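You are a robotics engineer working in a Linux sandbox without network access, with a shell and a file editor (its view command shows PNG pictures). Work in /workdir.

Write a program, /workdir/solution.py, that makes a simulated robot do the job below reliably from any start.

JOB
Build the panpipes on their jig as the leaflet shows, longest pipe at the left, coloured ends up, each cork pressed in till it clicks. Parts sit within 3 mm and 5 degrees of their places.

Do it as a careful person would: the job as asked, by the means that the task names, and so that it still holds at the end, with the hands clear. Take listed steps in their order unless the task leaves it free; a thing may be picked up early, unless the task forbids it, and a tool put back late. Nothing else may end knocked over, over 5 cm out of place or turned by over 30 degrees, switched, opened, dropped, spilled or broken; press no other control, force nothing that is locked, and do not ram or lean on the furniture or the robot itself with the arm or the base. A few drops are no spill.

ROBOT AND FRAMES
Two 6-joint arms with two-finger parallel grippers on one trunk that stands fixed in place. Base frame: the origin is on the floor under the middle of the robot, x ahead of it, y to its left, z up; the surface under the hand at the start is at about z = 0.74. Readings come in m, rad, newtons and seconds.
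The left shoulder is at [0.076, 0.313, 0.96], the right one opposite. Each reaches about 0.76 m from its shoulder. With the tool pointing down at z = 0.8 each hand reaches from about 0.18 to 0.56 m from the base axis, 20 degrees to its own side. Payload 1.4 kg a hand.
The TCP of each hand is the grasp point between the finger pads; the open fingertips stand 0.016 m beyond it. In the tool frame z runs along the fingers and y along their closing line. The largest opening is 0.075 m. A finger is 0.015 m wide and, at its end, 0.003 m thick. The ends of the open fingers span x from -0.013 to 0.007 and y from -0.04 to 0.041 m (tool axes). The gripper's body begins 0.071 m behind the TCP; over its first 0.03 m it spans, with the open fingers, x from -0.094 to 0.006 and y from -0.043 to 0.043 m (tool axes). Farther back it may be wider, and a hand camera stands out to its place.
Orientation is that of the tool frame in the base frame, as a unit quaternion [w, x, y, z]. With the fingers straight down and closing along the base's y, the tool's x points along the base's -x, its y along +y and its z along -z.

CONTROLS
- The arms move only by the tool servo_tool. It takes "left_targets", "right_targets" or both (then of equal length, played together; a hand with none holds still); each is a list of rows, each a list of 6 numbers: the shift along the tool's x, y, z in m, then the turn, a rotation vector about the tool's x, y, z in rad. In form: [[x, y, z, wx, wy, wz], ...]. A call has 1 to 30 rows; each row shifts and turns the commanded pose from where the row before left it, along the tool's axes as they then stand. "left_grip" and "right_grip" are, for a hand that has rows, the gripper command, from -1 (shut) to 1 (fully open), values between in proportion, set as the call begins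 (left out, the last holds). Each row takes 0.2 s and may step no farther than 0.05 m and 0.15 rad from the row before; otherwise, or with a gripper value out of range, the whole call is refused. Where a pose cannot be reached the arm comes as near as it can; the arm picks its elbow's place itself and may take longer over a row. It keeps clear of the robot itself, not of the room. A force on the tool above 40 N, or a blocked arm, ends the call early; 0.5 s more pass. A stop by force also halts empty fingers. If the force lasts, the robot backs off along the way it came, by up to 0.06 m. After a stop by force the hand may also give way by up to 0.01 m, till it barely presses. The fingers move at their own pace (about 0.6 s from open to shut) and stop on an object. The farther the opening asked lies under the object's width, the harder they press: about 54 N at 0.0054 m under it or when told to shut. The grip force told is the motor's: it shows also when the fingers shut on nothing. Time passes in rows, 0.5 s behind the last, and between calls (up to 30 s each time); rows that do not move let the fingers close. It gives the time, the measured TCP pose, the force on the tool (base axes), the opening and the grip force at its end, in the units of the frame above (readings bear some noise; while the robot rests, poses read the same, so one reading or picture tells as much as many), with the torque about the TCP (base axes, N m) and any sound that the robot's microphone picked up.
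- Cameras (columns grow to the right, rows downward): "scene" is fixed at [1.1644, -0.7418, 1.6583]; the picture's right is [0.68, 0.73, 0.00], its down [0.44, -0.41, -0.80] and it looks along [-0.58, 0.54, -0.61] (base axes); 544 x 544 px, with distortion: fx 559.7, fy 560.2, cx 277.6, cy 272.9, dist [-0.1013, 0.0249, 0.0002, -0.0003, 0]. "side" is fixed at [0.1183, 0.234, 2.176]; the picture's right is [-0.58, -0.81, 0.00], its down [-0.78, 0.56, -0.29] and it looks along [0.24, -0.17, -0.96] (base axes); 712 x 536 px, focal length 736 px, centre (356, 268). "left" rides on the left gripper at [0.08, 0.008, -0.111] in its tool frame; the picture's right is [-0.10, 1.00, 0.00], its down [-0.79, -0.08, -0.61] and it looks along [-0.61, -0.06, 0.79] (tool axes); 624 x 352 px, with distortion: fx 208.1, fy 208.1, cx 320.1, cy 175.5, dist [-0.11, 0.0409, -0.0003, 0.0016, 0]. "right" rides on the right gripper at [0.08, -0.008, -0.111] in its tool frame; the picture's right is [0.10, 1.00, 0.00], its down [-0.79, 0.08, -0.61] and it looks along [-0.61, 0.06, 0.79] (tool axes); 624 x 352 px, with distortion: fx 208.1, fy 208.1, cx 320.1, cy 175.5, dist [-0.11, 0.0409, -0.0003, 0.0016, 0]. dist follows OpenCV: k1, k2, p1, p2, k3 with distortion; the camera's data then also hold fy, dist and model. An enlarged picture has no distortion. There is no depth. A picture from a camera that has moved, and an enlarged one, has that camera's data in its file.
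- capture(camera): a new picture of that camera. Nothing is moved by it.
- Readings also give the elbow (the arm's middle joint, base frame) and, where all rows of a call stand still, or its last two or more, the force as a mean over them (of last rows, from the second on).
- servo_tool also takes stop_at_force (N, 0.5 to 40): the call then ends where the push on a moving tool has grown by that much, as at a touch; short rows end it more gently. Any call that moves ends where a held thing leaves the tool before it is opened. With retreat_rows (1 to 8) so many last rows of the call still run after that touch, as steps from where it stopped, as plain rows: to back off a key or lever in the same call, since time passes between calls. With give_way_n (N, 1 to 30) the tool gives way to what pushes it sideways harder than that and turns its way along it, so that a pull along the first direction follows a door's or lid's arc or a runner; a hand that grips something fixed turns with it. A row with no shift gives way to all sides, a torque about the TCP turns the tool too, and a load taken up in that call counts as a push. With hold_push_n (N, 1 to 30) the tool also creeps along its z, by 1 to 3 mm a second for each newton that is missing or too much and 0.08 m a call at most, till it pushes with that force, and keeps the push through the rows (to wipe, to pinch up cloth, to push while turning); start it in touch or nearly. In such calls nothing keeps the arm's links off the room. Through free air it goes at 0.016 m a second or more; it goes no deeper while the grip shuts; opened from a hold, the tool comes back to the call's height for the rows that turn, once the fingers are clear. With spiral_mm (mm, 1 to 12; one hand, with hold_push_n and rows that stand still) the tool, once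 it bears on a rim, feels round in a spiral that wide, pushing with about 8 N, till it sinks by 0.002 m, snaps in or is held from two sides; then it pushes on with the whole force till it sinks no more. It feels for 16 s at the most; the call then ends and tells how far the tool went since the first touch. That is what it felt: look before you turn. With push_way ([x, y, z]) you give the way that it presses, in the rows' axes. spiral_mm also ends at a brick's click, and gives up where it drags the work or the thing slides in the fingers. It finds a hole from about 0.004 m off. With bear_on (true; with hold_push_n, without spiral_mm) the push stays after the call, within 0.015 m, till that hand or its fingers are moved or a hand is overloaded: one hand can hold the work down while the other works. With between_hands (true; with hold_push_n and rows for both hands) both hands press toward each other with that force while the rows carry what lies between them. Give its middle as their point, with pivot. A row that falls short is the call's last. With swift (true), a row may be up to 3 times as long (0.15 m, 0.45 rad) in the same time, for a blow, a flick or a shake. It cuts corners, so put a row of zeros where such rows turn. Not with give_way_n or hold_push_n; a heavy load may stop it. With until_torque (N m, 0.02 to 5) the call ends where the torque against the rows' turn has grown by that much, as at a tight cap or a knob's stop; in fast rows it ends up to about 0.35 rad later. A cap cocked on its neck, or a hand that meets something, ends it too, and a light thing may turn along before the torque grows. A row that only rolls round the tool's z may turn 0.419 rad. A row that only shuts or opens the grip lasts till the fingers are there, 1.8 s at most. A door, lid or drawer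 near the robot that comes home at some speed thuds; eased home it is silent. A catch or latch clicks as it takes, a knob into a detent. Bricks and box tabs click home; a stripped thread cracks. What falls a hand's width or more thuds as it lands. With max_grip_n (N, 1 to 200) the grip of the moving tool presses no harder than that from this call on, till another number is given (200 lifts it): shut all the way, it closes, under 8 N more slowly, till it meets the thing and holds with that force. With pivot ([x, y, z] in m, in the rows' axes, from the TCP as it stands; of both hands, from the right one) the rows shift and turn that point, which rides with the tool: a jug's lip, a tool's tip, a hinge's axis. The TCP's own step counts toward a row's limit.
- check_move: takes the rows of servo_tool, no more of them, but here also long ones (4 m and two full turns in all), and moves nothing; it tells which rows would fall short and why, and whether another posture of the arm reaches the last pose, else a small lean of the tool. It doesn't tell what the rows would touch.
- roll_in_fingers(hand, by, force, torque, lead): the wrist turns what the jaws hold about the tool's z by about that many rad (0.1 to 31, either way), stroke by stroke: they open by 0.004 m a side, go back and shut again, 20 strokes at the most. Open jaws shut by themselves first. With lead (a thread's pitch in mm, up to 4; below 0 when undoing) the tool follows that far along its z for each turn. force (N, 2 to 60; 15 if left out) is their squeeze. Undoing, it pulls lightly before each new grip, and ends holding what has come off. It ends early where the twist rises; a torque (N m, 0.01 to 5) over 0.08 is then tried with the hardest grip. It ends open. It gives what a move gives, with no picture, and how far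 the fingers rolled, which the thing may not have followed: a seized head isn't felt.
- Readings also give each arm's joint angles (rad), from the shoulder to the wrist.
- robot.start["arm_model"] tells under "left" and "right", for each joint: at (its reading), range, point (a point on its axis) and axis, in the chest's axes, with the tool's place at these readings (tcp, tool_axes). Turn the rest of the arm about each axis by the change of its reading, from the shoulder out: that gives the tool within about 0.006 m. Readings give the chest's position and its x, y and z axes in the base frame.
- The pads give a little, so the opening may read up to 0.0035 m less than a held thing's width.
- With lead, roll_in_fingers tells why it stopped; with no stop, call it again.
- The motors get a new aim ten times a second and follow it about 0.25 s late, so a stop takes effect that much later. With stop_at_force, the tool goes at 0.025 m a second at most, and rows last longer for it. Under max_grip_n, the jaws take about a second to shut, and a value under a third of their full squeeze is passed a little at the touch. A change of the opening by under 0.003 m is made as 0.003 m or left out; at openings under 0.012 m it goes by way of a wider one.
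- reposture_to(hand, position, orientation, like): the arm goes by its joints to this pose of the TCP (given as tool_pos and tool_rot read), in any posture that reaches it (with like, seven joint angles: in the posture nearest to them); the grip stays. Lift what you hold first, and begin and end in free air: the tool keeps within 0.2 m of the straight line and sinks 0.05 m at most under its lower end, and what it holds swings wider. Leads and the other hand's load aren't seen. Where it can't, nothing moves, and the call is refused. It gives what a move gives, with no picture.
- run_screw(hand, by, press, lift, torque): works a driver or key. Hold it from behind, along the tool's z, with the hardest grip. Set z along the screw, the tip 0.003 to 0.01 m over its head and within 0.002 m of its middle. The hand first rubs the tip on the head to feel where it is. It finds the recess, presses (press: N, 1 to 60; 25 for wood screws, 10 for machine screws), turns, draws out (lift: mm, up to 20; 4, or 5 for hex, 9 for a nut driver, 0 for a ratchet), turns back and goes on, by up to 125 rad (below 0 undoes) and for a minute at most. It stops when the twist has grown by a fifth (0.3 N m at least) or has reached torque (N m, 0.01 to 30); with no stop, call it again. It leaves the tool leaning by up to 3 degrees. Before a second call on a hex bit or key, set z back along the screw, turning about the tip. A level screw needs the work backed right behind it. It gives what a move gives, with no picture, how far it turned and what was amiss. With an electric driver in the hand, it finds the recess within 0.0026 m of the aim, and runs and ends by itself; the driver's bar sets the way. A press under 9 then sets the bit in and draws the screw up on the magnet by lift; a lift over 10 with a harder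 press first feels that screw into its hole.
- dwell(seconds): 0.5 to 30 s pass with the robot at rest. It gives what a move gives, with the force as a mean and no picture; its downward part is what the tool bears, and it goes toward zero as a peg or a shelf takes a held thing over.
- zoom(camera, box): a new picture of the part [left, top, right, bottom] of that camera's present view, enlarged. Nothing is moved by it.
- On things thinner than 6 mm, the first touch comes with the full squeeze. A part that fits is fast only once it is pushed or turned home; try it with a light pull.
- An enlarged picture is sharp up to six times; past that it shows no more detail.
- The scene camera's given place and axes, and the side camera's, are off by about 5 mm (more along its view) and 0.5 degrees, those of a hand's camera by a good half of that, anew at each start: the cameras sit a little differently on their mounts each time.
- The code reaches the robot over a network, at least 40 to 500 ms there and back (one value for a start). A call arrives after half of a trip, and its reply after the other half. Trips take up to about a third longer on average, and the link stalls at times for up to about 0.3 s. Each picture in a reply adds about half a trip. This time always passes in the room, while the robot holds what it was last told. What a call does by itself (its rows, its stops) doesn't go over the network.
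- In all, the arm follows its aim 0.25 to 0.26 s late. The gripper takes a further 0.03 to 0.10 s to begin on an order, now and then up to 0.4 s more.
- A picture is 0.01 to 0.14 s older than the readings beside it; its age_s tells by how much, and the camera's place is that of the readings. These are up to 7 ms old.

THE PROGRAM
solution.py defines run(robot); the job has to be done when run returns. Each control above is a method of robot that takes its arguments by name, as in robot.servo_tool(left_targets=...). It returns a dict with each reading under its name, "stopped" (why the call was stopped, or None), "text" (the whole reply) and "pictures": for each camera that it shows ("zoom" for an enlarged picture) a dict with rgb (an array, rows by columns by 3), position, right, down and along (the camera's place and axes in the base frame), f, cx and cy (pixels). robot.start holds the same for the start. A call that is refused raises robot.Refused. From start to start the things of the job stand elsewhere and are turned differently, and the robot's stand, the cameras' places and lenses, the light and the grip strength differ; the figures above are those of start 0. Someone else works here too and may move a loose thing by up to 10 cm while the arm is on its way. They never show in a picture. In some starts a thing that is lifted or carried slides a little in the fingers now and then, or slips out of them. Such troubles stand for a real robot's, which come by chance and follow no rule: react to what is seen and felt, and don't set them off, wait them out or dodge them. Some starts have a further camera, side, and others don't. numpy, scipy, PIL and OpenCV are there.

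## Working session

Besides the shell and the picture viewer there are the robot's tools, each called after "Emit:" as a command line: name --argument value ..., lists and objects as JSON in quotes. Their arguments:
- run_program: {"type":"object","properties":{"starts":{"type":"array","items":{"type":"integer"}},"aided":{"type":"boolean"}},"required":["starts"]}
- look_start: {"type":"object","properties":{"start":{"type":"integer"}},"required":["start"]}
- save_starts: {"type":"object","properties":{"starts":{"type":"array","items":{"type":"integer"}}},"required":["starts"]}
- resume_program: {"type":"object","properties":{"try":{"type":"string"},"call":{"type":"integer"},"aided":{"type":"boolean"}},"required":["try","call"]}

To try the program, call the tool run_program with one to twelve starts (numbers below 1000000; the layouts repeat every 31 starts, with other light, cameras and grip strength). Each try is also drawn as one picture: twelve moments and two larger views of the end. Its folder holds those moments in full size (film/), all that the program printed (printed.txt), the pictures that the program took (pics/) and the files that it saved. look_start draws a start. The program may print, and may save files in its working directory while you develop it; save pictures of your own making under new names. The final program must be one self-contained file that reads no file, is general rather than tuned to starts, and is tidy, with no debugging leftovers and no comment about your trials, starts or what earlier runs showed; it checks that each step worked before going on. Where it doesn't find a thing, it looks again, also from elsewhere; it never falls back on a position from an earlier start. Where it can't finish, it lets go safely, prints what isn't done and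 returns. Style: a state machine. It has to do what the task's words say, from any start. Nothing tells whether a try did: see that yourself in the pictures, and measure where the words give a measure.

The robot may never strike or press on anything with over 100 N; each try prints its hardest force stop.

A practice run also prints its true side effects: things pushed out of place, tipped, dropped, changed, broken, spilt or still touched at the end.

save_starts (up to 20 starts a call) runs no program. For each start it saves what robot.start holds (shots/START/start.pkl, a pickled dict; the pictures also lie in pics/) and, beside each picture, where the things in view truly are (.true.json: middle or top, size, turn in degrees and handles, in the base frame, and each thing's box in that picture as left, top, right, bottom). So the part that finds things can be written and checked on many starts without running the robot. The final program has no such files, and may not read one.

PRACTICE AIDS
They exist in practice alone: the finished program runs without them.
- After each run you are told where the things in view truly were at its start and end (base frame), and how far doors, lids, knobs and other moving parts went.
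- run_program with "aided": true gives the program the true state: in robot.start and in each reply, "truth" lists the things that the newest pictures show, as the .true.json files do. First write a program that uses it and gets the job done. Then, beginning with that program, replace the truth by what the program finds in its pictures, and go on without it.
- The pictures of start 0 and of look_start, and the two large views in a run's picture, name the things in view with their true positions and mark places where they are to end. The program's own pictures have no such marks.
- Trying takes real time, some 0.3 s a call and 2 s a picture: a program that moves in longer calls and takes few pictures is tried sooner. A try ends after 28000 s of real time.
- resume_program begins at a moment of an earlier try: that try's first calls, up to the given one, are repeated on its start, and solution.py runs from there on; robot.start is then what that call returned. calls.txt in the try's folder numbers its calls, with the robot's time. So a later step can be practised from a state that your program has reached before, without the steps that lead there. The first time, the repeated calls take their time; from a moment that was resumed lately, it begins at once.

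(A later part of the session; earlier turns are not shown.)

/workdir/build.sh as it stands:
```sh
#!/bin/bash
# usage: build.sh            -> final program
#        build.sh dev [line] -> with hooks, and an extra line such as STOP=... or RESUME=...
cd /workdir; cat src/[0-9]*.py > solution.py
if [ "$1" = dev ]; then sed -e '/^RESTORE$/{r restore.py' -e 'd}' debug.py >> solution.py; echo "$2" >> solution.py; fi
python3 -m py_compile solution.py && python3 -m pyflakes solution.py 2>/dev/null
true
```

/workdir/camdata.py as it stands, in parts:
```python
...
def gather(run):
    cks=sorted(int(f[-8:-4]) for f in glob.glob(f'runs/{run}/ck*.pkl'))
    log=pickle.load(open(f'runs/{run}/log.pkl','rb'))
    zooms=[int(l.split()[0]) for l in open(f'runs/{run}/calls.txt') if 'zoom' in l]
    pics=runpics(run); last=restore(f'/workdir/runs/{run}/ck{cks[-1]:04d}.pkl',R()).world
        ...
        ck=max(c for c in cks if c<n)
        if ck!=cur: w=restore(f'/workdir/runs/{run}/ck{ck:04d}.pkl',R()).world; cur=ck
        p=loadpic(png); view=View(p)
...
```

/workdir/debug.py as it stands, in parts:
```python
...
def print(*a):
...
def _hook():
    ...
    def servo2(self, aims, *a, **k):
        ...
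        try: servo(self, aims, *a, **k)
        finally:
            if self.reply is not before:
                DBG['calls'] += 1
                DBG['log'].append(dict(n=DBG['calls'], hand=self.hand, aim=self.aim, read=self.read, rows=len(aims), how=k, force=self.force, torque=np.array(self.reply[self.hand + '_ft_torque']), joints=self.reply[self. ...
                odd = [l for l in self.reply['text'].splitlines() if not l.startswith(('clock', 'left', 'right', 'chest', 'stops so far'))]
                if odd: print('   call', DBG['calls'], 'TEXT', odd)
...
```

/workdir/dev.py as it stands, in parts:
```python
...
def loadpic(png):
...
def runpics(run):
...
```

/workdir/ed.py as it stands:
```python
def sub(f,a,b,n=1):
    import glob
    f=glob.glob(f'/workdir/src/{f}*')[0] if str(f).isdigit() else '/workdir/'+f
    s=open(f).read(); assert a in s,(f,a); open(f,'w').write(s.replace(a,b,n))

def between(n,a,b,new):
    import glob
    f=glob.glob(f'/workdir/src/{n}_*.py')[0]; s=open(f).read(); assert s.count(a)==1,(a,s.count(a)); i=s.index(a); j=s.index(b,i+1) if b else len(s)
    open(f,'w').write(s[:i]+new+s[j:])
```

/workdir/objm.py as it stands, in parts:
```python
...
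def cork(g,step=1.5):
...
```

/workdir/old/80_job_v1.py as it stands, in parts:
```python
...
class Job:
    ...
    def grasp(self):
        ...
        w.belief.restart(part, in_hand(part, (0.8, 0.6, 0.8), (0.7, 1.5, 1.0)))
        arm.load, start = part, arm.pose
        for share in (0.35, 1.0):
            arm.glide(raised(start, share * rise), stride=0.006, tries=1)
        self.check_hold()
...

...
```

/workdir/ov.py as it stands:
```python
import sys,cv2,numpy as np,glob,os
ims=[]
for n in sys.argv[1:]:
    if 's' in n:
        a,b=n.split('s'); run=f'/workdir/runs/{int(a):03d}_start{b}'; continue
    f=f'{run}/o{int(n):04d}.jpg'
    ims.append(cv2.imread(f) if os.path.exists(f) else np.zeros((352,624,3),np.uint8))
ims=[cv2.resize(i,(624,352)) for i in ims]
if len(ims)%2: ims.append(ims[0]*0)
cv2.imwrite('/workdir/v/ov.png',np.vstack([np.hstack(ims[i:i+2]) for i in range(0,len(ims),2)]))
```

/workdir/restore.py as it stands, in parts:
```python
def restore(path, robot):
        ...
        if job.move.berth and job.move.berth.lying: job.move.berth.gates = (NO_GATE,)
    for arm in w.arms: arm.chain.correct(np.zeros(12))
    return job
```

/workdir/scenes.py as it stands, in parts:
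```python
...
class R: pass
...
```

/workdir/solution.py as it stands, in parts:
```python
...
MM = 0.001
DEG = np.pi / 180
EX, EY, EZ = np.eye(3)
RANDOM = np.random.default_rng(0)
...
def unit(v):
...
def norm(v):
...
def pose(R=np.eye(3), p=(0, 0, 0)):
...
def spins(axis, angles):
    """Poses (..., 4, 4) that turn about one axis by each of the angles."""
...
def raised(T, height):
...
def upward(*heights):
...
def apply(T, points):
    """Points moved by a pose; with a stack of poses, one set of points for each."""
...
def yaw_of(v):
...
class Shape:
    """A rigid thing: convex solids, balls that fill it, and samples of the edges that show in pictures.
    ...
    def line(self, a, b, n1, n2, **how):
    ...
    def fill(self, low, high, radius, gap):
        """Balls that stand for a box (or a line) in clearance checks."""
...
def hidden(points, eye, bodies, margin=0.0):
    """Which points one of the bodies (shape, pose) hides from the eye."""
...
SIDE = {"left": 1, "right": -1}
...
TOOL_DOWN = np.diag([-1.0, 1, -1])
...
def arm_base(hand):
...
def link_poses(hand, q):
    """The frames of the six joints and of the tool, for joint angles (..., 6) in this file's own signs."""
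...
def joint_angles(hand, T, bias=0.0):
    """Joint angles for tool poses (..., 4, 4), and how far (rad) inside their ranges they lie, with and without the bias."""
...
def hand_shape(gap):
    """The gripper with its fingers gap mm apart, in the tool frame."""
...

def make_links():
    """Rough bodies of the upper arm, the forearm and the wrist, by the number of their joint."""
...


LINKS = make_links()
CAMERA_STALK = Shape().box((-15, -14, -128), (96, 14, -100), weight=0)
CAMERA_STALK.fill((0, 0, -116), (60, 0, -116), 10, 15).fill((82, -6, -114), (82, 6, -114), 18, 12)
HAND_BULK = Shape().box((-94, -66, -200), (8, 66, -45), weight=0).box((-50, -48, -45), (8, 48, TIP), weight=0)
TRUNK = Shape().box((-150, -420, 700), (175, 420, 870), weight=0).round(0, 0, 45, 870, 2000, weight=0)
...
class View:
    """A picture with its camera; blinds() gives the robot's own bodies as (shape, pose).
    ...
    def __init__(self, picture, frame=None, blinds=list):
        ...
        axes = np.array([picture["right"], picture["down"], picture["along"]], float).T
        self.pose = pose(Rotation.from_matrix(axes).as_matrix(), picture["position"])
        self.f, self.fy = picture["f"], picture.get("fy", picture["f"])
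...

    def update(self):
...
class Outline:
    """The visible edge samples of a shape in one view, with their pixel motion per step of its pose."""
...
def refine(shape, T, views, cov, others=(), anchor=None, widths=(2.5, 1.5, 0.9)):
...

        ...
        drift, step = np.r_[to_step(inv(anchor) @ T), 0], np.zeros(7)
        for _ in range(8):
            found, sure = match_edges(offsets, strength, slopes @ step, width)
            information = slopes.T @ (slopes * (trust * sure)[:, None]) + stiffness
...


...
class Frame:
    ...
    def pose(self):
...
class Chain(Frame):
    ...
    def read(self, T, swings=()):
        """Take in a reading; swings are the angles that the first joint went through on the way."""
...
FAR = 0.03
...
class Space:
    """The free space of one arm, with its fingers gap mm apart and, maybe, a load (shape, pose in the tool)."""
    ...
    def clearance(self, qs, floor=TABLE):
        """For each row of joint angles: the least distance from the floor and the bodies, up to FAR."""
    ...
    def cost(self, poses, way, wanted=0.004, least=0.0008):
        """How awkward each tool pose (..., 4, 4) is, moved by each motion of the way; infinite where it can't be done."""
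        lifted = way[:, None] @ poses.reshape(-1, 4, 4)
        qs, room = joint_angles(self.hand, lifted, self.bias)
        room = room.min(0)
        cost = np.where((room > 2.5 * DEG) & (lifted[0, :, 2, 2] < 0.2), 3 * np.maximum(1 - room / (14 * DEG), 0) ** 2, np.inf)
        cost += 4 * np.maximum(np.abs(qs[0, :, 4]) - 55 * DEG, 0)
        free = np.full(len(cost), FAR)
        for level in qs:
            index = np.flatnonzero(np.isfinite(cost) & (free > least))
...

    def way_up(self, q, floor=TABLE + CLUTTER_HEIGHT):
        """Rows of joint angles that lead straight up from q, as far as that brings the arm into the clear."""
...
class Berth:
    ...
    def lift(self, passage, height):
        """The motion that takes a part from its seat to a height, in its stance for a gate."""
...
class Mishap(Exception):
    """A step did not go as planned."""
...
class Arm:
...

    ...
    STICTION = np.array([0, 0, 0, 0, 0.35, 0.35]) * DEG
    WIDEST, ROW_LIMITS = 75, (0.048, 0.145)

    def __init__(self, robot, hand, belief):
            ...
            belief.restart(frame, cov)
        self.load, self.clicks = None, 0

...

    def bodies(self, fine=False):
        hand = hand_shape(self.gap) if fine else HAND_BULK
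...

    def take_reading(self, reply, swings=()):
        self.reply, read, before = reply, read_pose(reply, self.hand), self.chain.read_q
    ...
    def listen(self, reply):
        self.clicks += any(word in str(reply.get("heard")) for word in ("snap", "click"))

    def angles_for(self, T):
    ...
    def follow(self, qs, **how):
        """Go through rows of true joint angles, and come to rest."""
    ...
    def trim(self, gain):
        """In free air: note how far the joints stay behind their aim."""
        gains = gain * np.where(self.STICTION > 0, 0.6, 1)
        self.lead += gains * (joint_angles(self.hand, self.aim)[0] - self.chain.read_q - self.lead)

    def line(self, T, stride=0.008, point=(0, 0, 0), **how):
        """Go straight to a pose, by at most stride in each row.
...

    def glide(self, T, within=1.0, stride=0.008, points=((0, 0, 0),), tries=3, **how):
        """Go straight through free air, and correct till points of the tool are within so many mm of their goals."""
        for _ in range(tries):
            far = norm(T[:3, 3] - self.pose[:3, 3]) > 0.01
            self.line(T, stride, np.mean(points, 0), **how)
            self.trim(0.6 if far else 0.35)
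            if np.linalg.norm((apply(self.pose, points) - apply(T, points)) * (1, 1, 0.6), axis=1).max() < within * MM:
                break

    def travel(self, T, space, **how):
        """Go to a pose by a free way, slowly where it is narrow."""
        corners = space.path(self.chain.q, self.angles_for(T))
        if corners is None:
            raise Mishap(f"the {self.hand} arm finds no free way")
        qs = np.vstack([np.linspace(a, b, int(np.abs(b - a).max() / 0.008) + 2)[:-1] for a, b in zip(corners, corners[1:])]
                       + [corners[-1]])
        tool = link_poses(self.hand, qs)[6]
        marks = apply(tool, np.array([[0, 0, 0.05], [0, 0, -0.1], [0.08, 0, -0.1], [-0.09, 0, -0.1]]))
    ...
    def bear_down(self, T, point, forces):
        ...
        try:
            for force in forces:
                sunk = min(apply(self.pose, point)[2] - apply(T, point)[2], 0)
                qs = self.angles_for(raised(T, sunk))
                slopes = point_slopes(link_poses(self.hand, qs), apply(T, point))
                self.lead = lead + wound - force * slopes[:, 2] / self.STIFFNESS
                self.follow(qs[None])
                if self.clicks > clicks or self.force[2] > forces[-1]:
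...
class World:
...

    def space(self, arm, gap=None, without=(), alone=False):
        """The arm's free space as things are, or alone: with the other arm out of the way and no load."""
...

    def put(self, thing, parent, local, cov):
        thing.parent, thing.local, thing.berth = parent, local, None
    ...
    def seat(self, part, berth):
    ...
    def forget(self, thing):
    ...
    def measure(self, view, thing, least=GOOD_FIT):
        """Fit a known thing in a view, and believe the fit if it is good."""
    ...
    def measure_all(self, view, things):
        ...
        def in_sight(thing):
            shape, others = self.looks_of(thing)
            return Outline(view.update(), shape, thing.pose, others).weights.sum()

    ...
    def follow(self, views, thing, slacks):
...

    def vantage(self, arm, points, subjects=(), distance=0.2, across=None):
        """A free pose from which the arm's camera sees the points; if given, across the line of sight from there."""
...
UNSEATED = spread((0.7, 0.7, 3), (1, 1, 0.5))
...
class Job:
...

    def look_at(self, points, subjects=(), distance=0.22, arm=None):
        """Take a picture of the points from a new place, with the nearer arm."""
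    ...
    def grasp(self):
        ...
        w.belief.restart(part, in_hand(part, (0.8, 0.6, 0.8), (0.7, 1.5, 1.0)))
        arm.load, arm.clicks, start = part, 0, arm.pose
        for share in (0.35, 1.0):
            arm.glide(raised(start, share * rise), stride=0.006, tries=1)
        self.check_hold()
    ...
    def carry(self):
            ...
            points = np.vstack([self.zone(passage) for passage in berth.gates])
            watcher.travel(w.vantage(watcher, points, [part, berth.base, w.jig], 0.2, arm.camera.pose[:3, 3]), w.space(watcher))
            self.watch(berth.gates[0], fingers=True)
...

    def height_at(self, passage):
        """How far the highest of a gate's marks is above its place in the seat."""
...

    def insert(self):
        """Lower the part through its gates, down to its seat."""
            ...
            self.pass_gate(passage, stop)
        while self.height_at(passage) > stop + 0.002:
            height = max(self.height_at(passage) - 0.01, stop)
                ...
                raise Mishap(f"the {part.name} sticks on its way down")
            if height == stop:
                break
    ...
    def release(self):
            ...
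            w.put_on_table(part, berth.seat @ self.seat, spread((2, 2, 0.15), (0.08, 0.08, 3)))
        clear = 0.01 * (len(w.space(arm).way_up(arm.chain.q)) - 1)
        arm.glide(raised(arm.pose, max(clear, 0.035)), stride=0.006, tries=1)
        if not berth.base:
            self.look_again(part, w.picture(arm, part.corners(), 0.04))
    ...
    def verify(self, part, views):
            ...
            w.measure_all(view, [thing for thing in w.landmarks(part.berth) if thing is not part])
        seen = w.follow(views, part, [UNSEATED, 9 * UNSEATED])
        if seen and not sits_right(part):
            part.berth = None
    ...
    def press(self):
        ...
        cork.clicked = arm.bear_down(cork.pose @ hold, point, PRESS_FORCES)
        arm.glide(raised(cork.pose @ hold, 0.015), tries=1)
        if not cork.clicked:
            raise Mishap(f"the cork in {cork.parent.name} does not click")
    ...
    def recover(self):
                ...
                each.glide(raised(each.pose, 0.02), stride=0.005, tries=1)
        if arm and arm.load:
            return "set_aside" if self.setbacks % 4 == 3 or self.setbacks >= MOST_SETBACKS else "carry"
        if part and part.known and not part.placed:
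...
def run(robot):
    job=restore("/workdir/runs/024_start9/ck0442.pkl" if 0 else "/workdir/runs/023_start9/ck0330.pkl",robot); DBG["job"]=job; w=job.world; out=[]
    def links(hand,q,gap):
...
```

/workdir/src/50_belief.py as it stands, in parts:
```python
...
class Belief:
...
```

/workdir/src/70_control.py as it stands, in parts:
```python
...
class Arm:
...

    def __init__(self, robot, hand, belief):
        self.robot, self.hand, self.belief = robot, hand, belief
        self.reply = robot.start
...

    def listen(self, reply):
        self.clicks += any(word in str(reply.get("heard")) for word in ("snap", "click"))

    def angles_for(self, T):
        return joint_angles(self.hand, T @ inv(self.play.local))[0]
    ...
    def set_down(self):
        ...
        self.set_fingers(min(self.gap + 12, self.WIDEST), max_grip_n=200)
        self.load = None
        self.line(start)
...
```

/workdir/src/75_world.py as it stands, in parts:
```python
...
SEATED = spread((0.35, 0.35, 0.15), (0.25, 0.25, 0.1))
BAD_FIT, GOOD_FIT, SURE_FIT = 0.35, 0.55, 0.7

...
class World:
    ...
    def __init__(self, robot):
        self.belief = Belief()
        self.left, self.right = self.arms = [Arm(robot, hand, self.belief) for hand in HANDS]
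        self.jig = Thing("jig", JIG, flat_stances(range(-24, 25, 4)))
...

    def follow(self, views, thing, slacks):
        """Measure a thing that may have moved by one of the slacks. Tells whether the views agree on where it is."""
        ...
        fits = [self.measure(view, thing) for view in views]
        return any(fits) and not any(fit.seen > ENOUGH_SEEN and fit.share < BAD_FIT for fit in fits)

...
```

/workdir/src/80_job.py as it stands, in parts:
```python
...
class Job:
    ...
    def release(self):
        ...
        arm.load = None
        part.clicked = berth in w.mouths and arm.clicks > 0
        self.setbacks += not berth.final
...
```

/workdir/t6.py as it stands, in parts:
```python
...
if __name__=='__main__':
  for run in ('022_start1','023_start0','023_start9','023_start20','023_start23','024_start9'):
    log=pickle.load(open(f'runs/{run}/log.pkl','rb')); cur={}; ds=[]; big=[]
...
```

```bash
cd /workdir && python3 - <<'E'
from ed import sub,between
between(25,"def make_links():","CAMERA_STALK = ",'''def make_links(grown=0):
    """Rough bodies of the upper arm, the forearm and the wrist, by the number of their joint."""
    def box(low, high):
        return Shape().box(np.subtract(low, grown), np.add(high, grown), weight=0)

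    return {1: box((-35, -42, -30), (35, 42, 295)).fill((0, 0, 60), (0, 0, 264), 48, 52),
            2: box((-30, -40, 15), (275, 40, 92)).fill((20, 0, 52), (245, 0, 52), 46, 45),
            3: box((-32, -40, -32), (108, 40, 92)).fill((0, 0, 5), (74, 0, 55), 44, 74)}


LINKS, LINK_BULKS = make_links(), make_links(14)
''')
between(70,"    def bodies(","    def take_reading(",'''    def bodies(self, fine=False, T=None):
        """The arm's bodies as they look, or with room round them; with the tool where it is, or at the pose T."""
        frames = self.chain.frames[:6] + [self.pose] if T is None else link_poses(self.hand, self.angles_for(T))
        links, hand = (LINKS, hand_shape(self.gap)) if fine else (LINK_BULKS, HAND_BULK)
        return [(shape, frames[j]) for j, shape in links.items()] + [(hand, frames[6]), (CAMERA_STALK, frames[6])]

''')
between(70,"    def glide(","    def travel(",'''    def glide(self, T, within=1.0, stride=0.008, points=((0, 0, 0),), tries=3, **how):
        """Go straight through free air, and correct till points of the tool are within so many mm of their goals."""
        for _ in range(tries):
            far = norm(T[:3, 3] - self.pose[:3, 3]) > 0.01
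            self.line(T, stride, np.mean(points, 0), **how)
            self.trim(0.6 if far else 0.35)
            miss = np.linalg.norm((apply(self.pose, points) - apply(T, points)) * (1, 1, 0.6), axis=1).max()
            if miss < within * MM:
                return
        if miss > self.MOST_MISS:
            raise Mishap(f"the {self.hand} arm does not get where it is sent")

    def rise(self, height):
        self.line(raised(self.pose, height), 0.006)
        self.trim(0.6)

''')
sub(70,"WIDEST, ROW_LIMITS = 75, (0.048, 0.145)","WIDEST, ROW_LIMITS, MOST_MISS = 75, (0.048, 0.145), 0.004")
sub(70,'''        gains = gain * np.where(self.STICTION > 0, 0.6, 1)
        self.lead += gains * (joint_angles(self.hand, self.aim)[0] - self.chain.read_q - self.lead)''','''        change = joint_angles(self.hand, self.aim)[0] - self.chain.read_q - self.lead
        self.lead = self.lead + gain * np.where(self.STICTION > 0, 0.6, 1) * change''')
sub(70,'''        self.clicks += any(word in str(reply.get("heard")) for word in ("snap", "click"))''','''        self.clicks += any(word in str(reply.get("heard")) for word in ("snap", "click"))
        self.thuds += "thud" in str(reply.get("heard"))''')
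sub(70,"self.load, self.clicks = None, 0","self.load, self.clicks, self.thuds = None, 0, 0")
sub(70,'''        finally:
            self.lead = lead
        self.follow(self.angles_for(T)[None])''','''        self.lead = lead
        self.follow(self.angles_for(T)[None])''')
import glob,re,textwrap
f=glob.glob('src/70*')[0]; s=open(f).read(); i=s.index("        try:\n            for force in forces:"); j=s.index("        self.lead = lead\n",i)
body=s[i:j].split('\n',1)[1]; s=s[:i]+''.join(l[4:]+'\n' for l in body.splitlines())+s[j:]; open(f,'w').write(s)
sub(60,"        cost += 4 * np.maximum(np.abs(qs[0, :, 4]) - 55 * DEG, 0)\n",'''        cost += 4 * np.maximum(np.abs(qs[0, :, 4]) - 55 * DEG, 0)
        cost += 2 * np.maximum(SIDE[self.hand] * lifted[0, :, 1, 2] - 0.3, 0)
''')
sub(60,'''"""How awkward each tool pose (..., 4, 4) is, moved by each motion of the way; infinite where it can't be done."""''','''"""How awkward each tool pose (..., 4, 4) is, moved by each motion of the way; infinite where it can't be done.

        Awkward are joints near their ends, a hand that comes from the other arm's side, and little clearance.
        """''')
between(75,"    def space(","    def put(",'''    def space(self, arm, gap=None, without=(), alone=False, more=()):
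        """The arm's free space as things are, or alone: with the other arm out of the way and no load."""
        bodies = self.bodies(arm.load, *without) + [(TRUNK, np.eye(4)), *more] + ([] if alone else self.other(arm).bodies())
        carried = (arm.load.shape, arm.load.local) if arm.load and not alone else None
        return Space(arm.hand, arm.chain.q - arm.chain.read_q, bodies, arm.gap if gap is None else int(gap), carried)

''')
between(75,"    def vantage(",None,'''    def vantage(self, arm, points, subjects=(), distance=0.2, working=None):
        """A free pose from which the arm's camera sees the points.

        If the other arm is working its way to a pose, the view is to be free of it then too, and across its own view.
        """
        count, target, other = 2500, points.mean(0), self.other(arm)
        space = self.space(arm, more=other.bodies(T=working))
        in_the_way = self.bodies(*subjects) + other.bodies(True) + other.bodies(True, working)
        options = []
        for wanted in (7, 8, 9, 10, 11, 12):
            heading = yaw_of(target - arm_base(arm.hand)) + RANDOM.uniform(-110, 110, count) * DEG
            dip, off, roll = (RANDOM.uniform(low, high, count) * DEG for low, high in ((10, 80), (8, 20), (-50, 50)))
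            away = distance * RANDOM.uniform(0.9, 2.0, count)
            sight = spins(EZ, heading) @ spins(EY, dip)
            poses = sight @ spins(EX, roll) @ spins(EY, off - np.pi / 2) @ pose(TOOL_DOWN)
            eyes = target - away[:, None] * sight[:, :3, 0]
            poses[:, :3, 3] = eyes - poses[:, :3, :3] @ arm.camera.local[:3, 3]
            costs = space.cost(poses, upward(0), wanted=FAR, least=0.018) + 3 * away / distance
            if working is not None:
                costs += 8 * (sight[:, :3, 0] @ unit(target - other.camera.pose[:3, 3])) ** 2
            options += [(costs[k] + 8 * hidden(points, eyes[k], in_the_way, 2 * MM).mean(), poses[k])
                        for k in np.argsort(costs)[:120] if np.isfinite(costs[k])]
            if any(cost < wanted for cost, _ in options):
                break
        if not options:
            raise Mishap(f"the {arm.hand} arm finds no place to look from")
        return min(options, key=lambda option: option[0])[1]
''')
sub(75,"return Outline(view.update(), shape, thing.pose, others).weights.sum()","return Outline(view.update(), shape, thing.pose, others).weights.sum() * (2 if thing is self.jig else 1)")
sub(80,'''            watcher.travel(w.vantage(watcher, points, [part, berth.base, w.jig], 0.2, arm.camera.pose[:3, 3]), w.space(watcher))''',
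'''            post = w.vantage(watcher, points, [part, berth.base, w.jig], 0.2, self.tool_goal(berth.gates[-1], 0))
            watcher.travel(post, w.space(watcher))''')
sub(80,'''        arm.load, arm.clicks, start = part, 0, arm.pose
        for share in (0.35, 1.0):
            arm.glide(raised(start, share * rise), stride=0.006, tries=1)''','''        arm.load, arm.clicks, arm.thuds, start = part, 0, 0, arm.pose
        for share in (0.35, 1.0):
            arm.line(raised(start, share * rise), 0.006)
            arm.trim(0.6)''')
between(80,"    def height_at(","    def insert(",'''    def standing(self, passage):
        """How far the worst of a gate's marks is beside its line, and how far the highest is above its place in the seat."""
        marks = self.marks(passage)
        offsets = apply(self.move.part.pose, marks) - apply(self.move.berth.lift(passage, 0) @ self.seat_pose(), marks)
        return np.linalg.norm(offsets[:, :2], axis=1).max(), offsets[:, 2].max()

    def pass_gate(self, passage, stop):
        """Line the part up above a gate and lower it through; where it rests on the rim, lift it and try anew."""
        arm, part = self.move.arm, self.move.part
        for offset in RETRY_OFFSETS:
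            for above in (0.006, 0.0025):
                points = apply(part.local, self.marks(passage))
                arm.glide(self.tool_goal(passage, passage.height + above, offset), 0.9, 0.004, points, tries=3)
                self.watch(passage) if above > 0.003 else None
            for below in (0.001, 0.004):
                arm.line(self.tool_goal(passage, max(passage.height - below, stop), offset), 0.002, points.mean(0))
            self.watch(passage)
            aside, height = self.standing(passage)
            if aside < 0.004 and height < passage.height - 0.0018:
                return
        raise Mishap(f"the {part.name} does not go in")

''')
between(80,"        while self.height_at(passage)","            if height == stop:",'''        while self.standing(passage)[1] > stop + 0.002:
            height = max(self.standing(passage)[1] - 0.01, stop)
            arm.line(self.tool_goal(passage, height), 0.003, apply(part.local, self.marks(passage)).mean(0))
            if self.standing(passage)[1] > height + 0.0035:
                raise Mishap(f"the {part.name} sticks on its way down")
''')
sub(80,'''        clear = 0.01 * (len(w.space(arm).way_up(arm.chain.q)) - 1)
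        arm.glide(raised(arm.pose, max(clear, 0.035)), stride=0.006, tries=1)
''','''        self.draw_back(arm, 0.035)
        if arm.thuds:
            w.forget(part)
            raise Mishap(f"the {part.name} has fallen")
''')
sub(80,'''    def look_at(''','''    def draw_back(self, arm, least=0.0):
        """Raise a hand into the clear."""
        height = max(0.01 * (len(self.world.space(arm).way_up(arm.chain.q)) - 1), least)
        if height:
            arm.rise(height)

    def look_at(''')
between(80,"            for _ in range(8):\n                if w.space(each)","        if arm and arm.load:\n","            self.draw_back(each)\n")
sub(80,"        arm.glide(raised(cork.pose @ hold, 0.015), tries=1)\n","        arm.rise(0.011)\n")
sub(80,'''        seen = w.follow(views, part, [UNSEATED, 9 * UNSEATED])
''','''        seen = w.follow(views, part, [UNSEATED, 9 * UNSEATED]) and part.pose[2, 3] > part.berth.pose[2, 3] - PLACE_TOLERANCE
''')
sub('restore.py',"    for arm in w.arms: arm.chain.correct","    for arm in w.arms: arm.thuds = getattr(arm, 'thuds', 0); arm.chain.correct")
sub('debug.py',"if not l.startswith(('clock', 'left', 'right', 'chest', 'stops so far'))]","if not l.startswith(('clock', 'left_', 'right_', 'chest', 'stops so far', 'left joints allow', 'right joints allow'))]")
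E
./build.sh; sed -n '/def bear_down/,/def set_fingers/p' solution.py; grep -n "height_at\|tries=1" solution.py
cat > t8.py <<'E'
from scenes import *
# share of a cork that is not there, at empty mouths; and of those that are
for run in ('023_start20','023_start0','023_start23','024_start9'):
    cks=sorted(int(f[-8:-4]) for f in glob.glob(f'runs/{run}/ck*.pkl')); zooms=[int(l.split()[0]) for l in open(f'runs/{run}/calls.txt') if 'zoom' in l]; pics=runpics(run)
    if run[:3]=='024': zooms=[z for z in zooms if z>330]
    out=[];there=[]
    for ck in cks:
        job=restore(f'/workdir/runs/{run}/ck{ck:04d}.pkl',R()); w=job.world; m=job.move
        if job.state!='choose' or m.part not in w.corks or not m.part.placed or m.part.clicked or ck>860: continue
        k=w.mouths.index(m.part.berth)
        for n in (ck-1,ck):
            if n not in zooms: continue
            p=loadpic(pics[zooms.index(n)]); arm=min(w.arms,key=lambda a:norm(a.camera.pose[:3,3]-p['position']))
            view=View(p,arm.camera,lambda:[(hand_shape(arm.gap),arm.pose)]+w.other(arm).bodies(fine=True)).update()
            f=w.measure(view,m.part,2); there.append(f'{f.share:.2f}/{f.seen:.0f}')
            free=[c for c in w.corks if not c.placed]
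            if k<7 and free:
                w.seat(free[0],w.mouths[k+1]); f=w.measure(view,free[0],2); out.append(f'{f.share:.2f}/{f.seen:.0f}'); w.forget(free[0])
    print(run,'\n absent',*out,'\n there',*there)
E
export OMP_NUM_THREADS=1; python3 t8.py
```

```text
    def bear_down(self, T, point, forces):
        """Hold a point of the tool over where the pose T has it and press down, harder and harder, till something clicks."""
        lead, clicks, start = self.lead, self.clicks, self.pose
        wound = np.zeros(6)
        for force in forces:
            sunk = min(apply(self.pose, point)[2] - apply(T, point)[2], 0)
            qs = self.angles_for(raised(T, sunk))
            slopes = point_slopes(link_poses(self.hand, qs), apply(T, point))
            self.lead = lead + wound - force * slopes[:, 2] / self.STIFFNESS
            self.follow(qs[None])
            if self.clicks > clicks or self.force[2] > forces[-1]:
                break
            wound += 0.6 * (self.angles_for(raised(T, apply(self.pose, point)[2] - apply(T, point)[2])) - self.chain.q)
        self.lead = lead
        self.follow(self.angles_for(T)[None])
        self.line(start)
        return self.clicks > clicks

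    def set_fingers(self, opening, **how):
023_start20 
 absent 0.49/47 0.37/54 0.32/51 0.30/55 0.28/46 0.27/55 0.46/28 0.22/59 0.43/32 0.39/58 0.88/35 0.20/38 0.90/39 0.31/58 
 there 0.84/51 0.90/58 0.76/47 0.76/57 0.85/52 0.82/58 0.81/49 0.75/56 0.84/50 0.71/57 0.82/52 0.72/43 0.78/51 0.72/56
023_start0 
 absent 0.19/56 0.19/27 0.00/0 0.23/59 0.79/41 0.33/59 0.48/28 0.32/62 0.78/29 0.23/58 0.71/41 0.18/61 0.67/34 0.22/36 
 there 0.58/63 0.79/64 0.82/14 0.71/57 0.76/52 0.81/58 0.78/49 0.77/59 0.62/49 0.79/56 0.76/52 0.70/59 0.84/52 0.75/37
023_start23 
 absent 0.64/42 0.31/56 0.27/49 0.36/54 0.80/40 0.28/63 0.33/54 0.31/52 0.39/54 0.35/56 0.72/41 0.27/60 0.46/44 0.25/55 
 there 0.75/47 0.68/57 0.78/43 0.82/61 0.76/52 0.77/59 0.89/50 0.73/57 0.90/50 0.81/60 0.83/51 0.80/58 0.78/46 0.84/58
024_start9 
 absent 0.39/31 0.11/43 0.64/50 0.32/55 0.16/60 0.83/22 
 there 0.07/56 0.78/50 0.39/49 0.64/50 0.13/59 0.82/46
```

```bash
cd /workdir && python3 - <<'E'
from ed import sub,between
between(70,"    def listen(","    def angles_for(",'''    def listen(self, reply):
        self.heard.update(kind for word, kind in self.SOUNDS.items() if word in str(reply.get("heard")))

''')
sub(70,"def __init__(self, robot, hand, belief):\n        self.robot, self.hand, self.belief = robot, hand, belief","def __init__(self, robot, hand, belief, heard):\n        self.robot, self.hand, self.belief, self.heard = robot, hand, belief, heard")
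sub(70,"self.load, self.clicks, self.thuds = None, 0, 0","self.load = None")
sub(70,"0.145), 0.004\n",'0.145), 0.004\n    SOUNDS = {"snap": "click", "click": "click", "thud": "thud"}\n')
sub(70,"        lead, clicks, start = self.lead, self.clicks, self.pose\n        wound = np.zeros(6)\n","        lead, start, wound = self.lead, self.pose, np.zeros(6)\n        self.heard.clear()\n")
sub(70,"if self.clicks > clicks or",'if "click" in self.heard or')
sub(70,"return self.clicks > clicks",'return "click" in self.heard')
sub(75,"        self.belief = Belief()\n","        self.belief, self.heard = Belief(), set()\n")
sub(75,"Arm(robot, hand, self.belief)","Arm(robot, hand, self.belief, self.heard)")
sub(80,"        arm.load, arm.clicks, arm.thuds, start = part, 0, 0, arm.pose\n","        arm.load, start = part, arm.pose\n        w.heard.clear()\n")
sub(80,"and arm.clicks > 0",'and "click" in w.heard')
sub(80,"if arm.thuds:",'if "thud" in w.heard:')
sub(75,"def follow(self, views, thing, slacks):","def follow(self, views, thing, slacks, worst=BAD_FIT):")
sub(75,"fit.share < BAD_FIT for fit","fit.share < worst for fit")
sub(75,"BAD_FIT, GOOD_FIT, SURE_FIT = 0.35, 0.55, 0.7","BAD_FIT, POOR_FIT, GOOD_FIT, SURE_FIT = 0.35, 0.45, 0.55, 0.7")
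sub(80,"        seen = w.follow(views, part, [UNSEATED, 9 * UNSEATED]) and part.pose[2, 3] > part.berth.pose[2, 3] - PLACE_TOLERANCE\n",
"        agreed = w.follow(views, part, [UNSEATED, 9 * UNSEATED], POOR_FIT)\n        seen = agreed and part.pose[2, 3] > part.berth.pose[2, 3] - PLACE_TOLERANCE\n")
sub('restore.py',"    for arm in w.arms: arm.thuds = getattr(arm, 'thuds', 0); arm.chain.correct","    w.heard = getattr(w, 'heard', set())\n    for arm in w.arms: arm.heard = w.heard; arm.chain.correct")
E
./build.sh dev 'RESUME="/workdir/runs/024_start9/ck0598.pkl"'; ls runs/024_start9/ck05*; export OMP_NUM_THREADS=1; (python3 plantest.py 0 16 01234567 > v/p1.txt 2>&1 &); python3 plantest.py 16 31 01234567 | cut -c1-200; sleep 15; cut -c1-200 v/p1.txt
```

```text
runs/024_start9/ck0508.pkl
runs/024_start9/ck0524.pkl
runs/024_start9/ck0528.pkl
runs/024_start9/ck0543.pkl
runs/024_start9/ck0555.pkl
runs/024_start9/ck0557.pkl
runs/024_start9/ck0558.pkl
runs/024_start9/ck0562.pkl
runs/024_start9/ck0576.pkl
runs/024_start9/ck0590.pkl
runs/024_start9/ck0592.pkl
runs/024_start9/ck0598.pkl
16 3s +2 
17 5s +5 pipe6:3.7l18h106/t30
18 4s +5 
19 5s +1 
20 11s +0 c7:NONE@[ 0.42 -0.07]
21 6s +3 
22 5s +3 
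23 4s +4 
24 5s +2 
25 7s +3 
26 3s +1 
27 9s +4 
28 8s +5 
29 9s +4 c7:7.1r25h-95/t22>T
30 3s +2 
0 9s +4 
1 6s +4 
2 4s +2 c6:3.9r18h-101/t31
3 10s +4 PITCH0.6
4 6s +2 
5 6s +3 
6 6s +3 
7 6s +4 
8 5s +3 
9 10s +3 PITCH0.6 c3:3.9l18h55/t31 c7:NONE@[0.52 0.05]
10 5s +2 
11 7s +2 
12 8s +4 
13 4s +3 PITCH0.6
14 3s +2 
```

Emit:
resume_program --try "024_start9" --call 598

```text
start 9: the program ran to its end; ended at 1500 s after 258 calls; force stops 0; side effects: none; picture: runs/028_start9/film.png
truly, at the start (base frame, m): plain band middle [0.352, 0.215, 0.748], turned 42.0 degrees; strap band middle [0.597, 0.253, 0.748], turned -94.0 degrees; cane pipe middle [0.521, 0.442, 0.838], turned -91.0 degrees; cane pipe middle [0.52, 0.39, 0.829], turned -91.0 degrees; cane pipe middle [0.522, 0.494, 0.821], turned -91.0 degrees; cane pipe middle [0.47, 0.495, 0.81], turned -91.0 degrees; cane pipe middle [0.468, 0.391, 0.804], turned -91.0 degrees; cane pipe middle [0.417, 0.444, 0.797], turned -91.0 degrees; cane pipe middle [0.416, 0.392, 0.792], turned -91.0 degrees; cane pipe middle [0.418, 0.496, 0.788], turned -91.0 degrees; tuning cork middle [0.464, 0.019, 0.749], turned -164.0 degrees; tuning cork middle [0.461, -0.03, 0.749], turned 55.0 degrees; tuning cork middle [0.403, -0.112, 0.749], turned -150.0 degrees; tuning cork middle [0.515, 0.046, 0.755], turned 0.0 degrees; tuning cork middle [0.512, -0.14, 0.749], turned -90.0 degrees; tuning cork middle [0.574, 0.069, 0.749], turned -83.0 degrees
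truly, at the end (base frame, m): plain band middle [0.51, 0.18, 0.778], turned -90.0 degrees; strap band middle [0.511, 0.18, 0.81], turned -90.0 degrees; cane pipe middle [0.51, 0.253, 0.846], turned 120.0 degrees; cane pipe middle [0.51, 0.232, 0.837], turned -160.0 degrees; cane pipe middle [0.51, 0.211, 0.829], turned -160.0 degrees; cane pipe middle [0.51, 0.19, 0.819], turned -90.0 degrees; cane pipe middle [0.51, 0.17, 0.812], turned 37.0 degrees; cane pipe middle [0.51, 0.148, 0.805], turned 37.0 degrees; cane pipe middle [0.51, 0.127, 0.801], turned 47.0 degrees; cane pipe middle [0.51, 0.106, 0.797], turned -160.0 degrees; tuning cork middle [0.51, 0.17, 0.868], turned -96.0 degrees; tuning cork middle [0.51, 0.211, 0.901], turned -132.0 degrees; tuning cork middle [0.51, 0.253, 0.935], turned -169.0 degrees; tuning cork middle [0.51, 0.148, 0.853], turned -131.0 degrees; tuning cork middle [0.511, 0.19, 0.88], turned -129.0 degrees; tuning cork middle [0.574, 0.069, 0.749], turned -83.0 degrees
calls 856 real 833s cpu 45s open 1 clicked 0 unseen []
688 approach: the cork is not where it was
691 approach: the fingers have no room at the cork
774 carry: the cork has slid in the fingers
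794 search cork
799 approach: the cork is not where it was
799 search cork
803 approach: the cork is not where it was
803 search cork
807 approach: the cork is not where it was
807 search cork
811 approach: the cork is not where it was
811 search cork
815 approach: the cork is not where it was
815 search cork
```

```bash
cd /workdir && grep -n "^##\|^!!\|^== \(search\|count\|set_a\)\|JUMP\|TEXT\|follow\|holding\|sits\|find\|   at" runs/028_start9/log.txt | sed 's/ sd\[.*//' | cut -c1-150 | sed -n '14,100p'; python3 ov.py 28s9 688 691 774 798 799 803
```

```text
171:   sits 0.9
173:## cork at [583.  60. 749.] cost 5.4 left w25 h-24/t24 -> table [366.5  38.  749. ] DETOUR
177:   follow cork False [0.0 0.0 0.0 0.0 0.0 0.0]
178:!! MISHAP the cork is not where it was
181:## cork at [525.3  41.9 749. ] cost 6.8 right w25 h90/t36 -> table [413.8 -62.2 749. ] DETOUR
187:   follow cork True [6.4 2.3 1.2 11.7 -20.5 8.7]
188:!! MISHAP the fingers have no room at the cork
190:## cork at [525.2  39.7 754.7] cost 6.5 right w25 h59/t51 -> table [ 446.7 -102.7  749. ] DETOUR
196:   follow cork True [-0.8 -0.9 -0.1 0.3 -0.4 -0.5]
202:   follow cork True [0.2 0.2 0.1 0.2 -0.3 1.8]
209:   holding h-7/t38 watcher at [ 150.1  391.1 1117.9]
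217:## cork at [ 446.8 -105.1  749. ] cost 0.9 right w18 h-84/t35 -> pipe 6 [521.  141.7 850. ] 
221:   follow cork True [-0.0 0.8 1.1 -0.7 0.0 0.0]
244:   holding h59/t54 watcher at [345.9 300.3 923.2]
288:   sits 0.7
290:## cork at [626.3 -64.8 749. ] cost 7.8 right w25 h6/t37 -> table [353.4 -79.8 749. ] DETOUR
294:   follow cork True [-0.0 -0.4 2.0 0.6 -0.0 0.0]
305:   holding h29/t38 watcher at [ 146.4  390.1 1114.9]
311:   follow cork True [0.0 4.5 -1.7 -0.9 0.0 -0.0]
314:## cork at [356.5 -76.3 749. ] cost 0.9 right w18 h134/t25 -> pipe 7 [520.2 120.1 841. ] 
317:   follow cork True [-0.0 1.4 -0.4 -0.3 -0.0 -0.0]
326:   follow cork True [-5.1 -0.0 0.3 -0.4 5.4 -0.1]
339:   follow cork True [7.6 0.3 0.4 0.2 -2.0 0.2]
341:!! MISHAP the cork has slid in the fingers
357:   holding h79/t61 watcher at [295.9 192.3 915.6]
402:   sits 0.4
404:== search (call 794, 711s)
407:   #797 find cork 0.89/90 
408:      at [581.3  60.5 749. ] yaw 96 0.2s
410:## cork at [581.3  60.5 749. ] cost 5.4 left w25 h-24/t24 -> table [277.9 -99.5 749. ] DETOUR
414:   follow cork False [0.0 0.0 0.0 0.0 0.0 0.0]
415:!! MISHAP the cork is not where it was
418:== search (call 799, 723s)
422:   #801 find cork 0.86/87 
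423:      at [580.2  61.4 749. ] yaw 96 0.3s
425:## cork at [580.2  61.4 749. ] cost 5.4 left w25 h-24/t24 -> table [294.8 -81.  749. ] DETOUR
429:   follow cork False [0.0 0.0 0.0 0.0 0.0 0.0]
430:!! MISHAP the cork is not where it was
433:== search (call 803, 731s)
437:   #805 find cork 0.85/86 
438:      at [580.   60.6 749. ] yaw 96 0.3s
440:## cork at [580.   60.6 749. ] cost 5.5 left w25 h-24/t24 -> table [ 371.7 -102.3  749. ] DETOUR
444:   follow cork False [0.0 0.0 0.0 0.0 0.0 0.0]
445:!! MISHAP the cork is not where it was
448:== search (call 807, 739s)
452:   #809 find cork 0.76/65 
453:      at [580.7  60.9 749. ] yaw 95 0.3s
455:## cork at [580.7  60.9 749. ] cost 5.4 left w25 h-25/t24 -> table [296.3 -36.2 749. ] DETOUR
459:   follow cork False [0.0 0.0 0.0 0.0 0.0 0.0]
460:!! MISHAP the cork is not where it was
463:== search (call 811, 745s)
466:   #813 find cork 0.82/88 
467:      at [580.5  60.7 749. ] yaw 97 0.3s
469:## cork at [580.5  60.7 749. ] cost 5.5 left w25 h-23/t24 -> table [327.9 126.4 749. ] DETOUR
473:   follow cork False [0.0 0.0 0.0 0.0 0.0 0.0]
474:!! MISHAP the cork is not where it was
477:== search (call 815, 756s)
480:   #817 find cork 0.79/77 
481:      at [581.   60.7 749. ] yaw 95 0.2s
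483:## cork at [581.   60.7 749. ] cost 5.5 left w25 h-10/t24 -> table [ 372.6 -178.5  749. ] DETOUR
493:   follow cork False [0.0 0.0 0.0 0.0 0.0 0.0]
494:!! MISHAP the cork is not where it was
497:== search (call 823, 770s)
500:   #825 find cork 0.79/89 
501:      at [580.4  60.8 749. ] yaw 97 0.3s
503:## cork at [580.4  60.8 749. ] cost 5.4 left w25 h-8/t24 -> table [298.6 -13.2 749. ] DETOUR
514:   follow cork False [0.0 0.0 0.0 0.0 0.0 0.0]
515:!! MISHAP the cork is not where it was
518:== search (call 832, 781s)
522:   #834 find cork 0.86/88 
523:      at [582.   61.6 749. ] yaw 96 0.3s
525:## cork at [582.   61.6 749. ] cost 5.5 left w25 h-24/t24 -> table [ 305.9 -149.2  749. ] DETOUR
529:   follow cork False [0.0 0.0 0.0 0.0 0.0 0.0]
530:!! MISHAP the cork is not where it was
533:== search (call 836, 789s)
537:   #838 find cork 0.90/85 
538:      at [581.1  61.3 749. ] yaw 93 0.3s
540:## cork at [581.1  61.3 749. ] cost 5.4 left w25 h-12/t24 -> table [297.7 -36.3 749. ] DETOUR
545:   follow cork False [0.0 0.0 0.0 0.0 0.0 0.0]
546:!! MISHAP the cork is not where it was
549:== search (call 840, 796s)
552:   #842 find cork 0.85/94 
553:      at [580.8  60.9 749. ] yaw 95 0.3s
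555:## cork at [580.8  60.9 749. ] cost 5.5 left w25 h-10/t24 -> table [313.7  81.5 749. ] DETOUR
560:   follow cork False [0.0 0.0 0.0 0.0 0.0 0.0]
561:!! MISHAP the cork is not where it was
564:== search (call 844, 806s)
```

```bash
cd /workdir && sed -n '318,345p;410,415p;483,494p' runs/028_start9/log.txt | sed 's/ sd\[.*//' | cut -c1-150; python3 ov.py 28s9 797 799 820 823 769 773
```

```text
     762 line  err [-0.5 -0.1 -0.8] turn [0.09 0.17 0.1 ] F [-2.1 -3.1  1.2] gap 27
   #763 cork 0.74/79 [0.0 0.1 -0.2 -0.2 0.2 0.0]
     764 line  err [0.1 0.3 0.1] turn [-0.    0.24  0.08] F [-1.3 -0.9  0.8] gap 27
== grasp (call 764, 656s)
     765 line  err [ 0.2  0.4 -0.2] turn [-0.    0.24  0.01] F [-0.6 -0.7  0.8] gap 27
     768 line  err [-0.  -0.7 -2.2] turn [-0.06 -0.1   0.08] F [ 0.1  0.1 -0.2] gap 17
     769 line  err [-0.  -0.3 -0.5] turn [-0.09  0.05  0.03] F [-0.6  0.1 -1.2] gap 17
   #770 cork 0.71/59 [-0.3 -0.0 0.0 -0.1 0.1 -0.0]
   follow cork True [-5.1 -0.0 0.3 -0.4 5.4 -0.1]
== carry (call 770, 663s)
   #773 jig 0.83/43 [-0.8 -0.5 -0.4 -0.1 0.1 0.2]
   #773 pipe 8 0.83/58 [-0.9 0.6 -0.8 0.2 0.1 -0.3]
   #773 pipe 7 0.86/55 [-0.1 -0.1 -0.1 0.1 -0.0 -0.0]
   #773 cork 0.76/40 [-0.2 -0.4 0.5 0.2 -0.1 -0.1]
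   #773 pipe 6 0.84/36 [0.1 0.1 -0.3 0.0 -0.1 0.0]
   #774 pipe 7 0.82/52 [0.3 0.6 0.2 -0.1 -0.0 0.1]
   #774 pipe 8 0.79/52 [0.1 -0.1 0.0 -0.2 0.1 0.1]
   #774 cork 0.75/50 [-0.3 -0.5 0.6 0.4 -0.2 0.0]
   #774 pipe 6 0.85/42 [-0.0 -0.9 -0.4 -0.3 0.1 0.2]
   #773 cork 0.61/65 [0.0 -0.0 0.1 0.4 2.1 0.3]
   #774 cork 0.59/43 [0.0 0.1 -0.0 -0.1 -1.4 0.1]
   follow cork True [7.6 0.3 0.4 0.2 -2.0 0.2]
  gate 9: part vs seat [-4.9 -5.9 28.7] turn [-1.97  0.88  0.37]
!! MISHAP the cork has slid in the fingers
== recover (call 774, 676s)
== carry (call 775, 678s)
   #779 jig 0.95/37 [1.6 0.0 -0.5 0.0 -0.3 -0.1]
   #779 pipe 8 0.87/50 [-0.8 -0.5 0.0 0.2 0.1 -0.2]
## cork at [581.3  60.5 749. ] cost 5.4 left w25 h-24/t24 -> table [277.9 -99.5 749. ] DETOUR
== approach (call 797, 719s)
   #799 cork block 0.94/168 [-0.9 -3.5 1.4 0.1 0.1 -0.6]
   #799 jig 0.62/27 [-2.8 -0.4 -0.5 0.1 -0.4 0.5]
   follow cork False [0.0 0.0 0.0 0.0 0.0 0.0]
!! MISHAP the cork is not where it was
## cork at [581.   60.7 749. ] cost 5.5 left w25 h-10/t24 -> table [ 372.6 -178.5  749. ] DETOUR
== approach (call 817, 761s)
   #819 cork block 0.95/132 [-2.7 -3.7 1.2 0.0 0.2 -0.6]
   #819 jig 0.63/29 [-0.8 0.3 0.2 0.0 -0.0 0.1]
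   #819 cork 0.90/23 [-0.4 -1.1 0.7 0.7 -0.1 0.1]
     820 line  err [-0.7  0.7  0.4] turn [0.03 0.02 0.17] F [ 0.2  0.5 -0.2] gap 34
     821 line  err [ 0.   0.3 -0.8] turn [0.03 0.03 0.07] F [ 1.5 -0.3 -0.8] gap 34
   #822 jig 0.84/56 [-0.6 -0.3 -0.3 0.2 -0.1 -0.0]
   #822 cork block 0.83/74 [0.0 -0.3 1.1 -0.2 -0.3 -0.0]
   #822 cork 0.46/13 BAD [0.1 0.4 -0.2 -0.3 0.1 -0.0]
   follow cork False [0.0 0.0 0.0 0.0 0.0 0.0]
!! MISHAP the cork is not where it was
```

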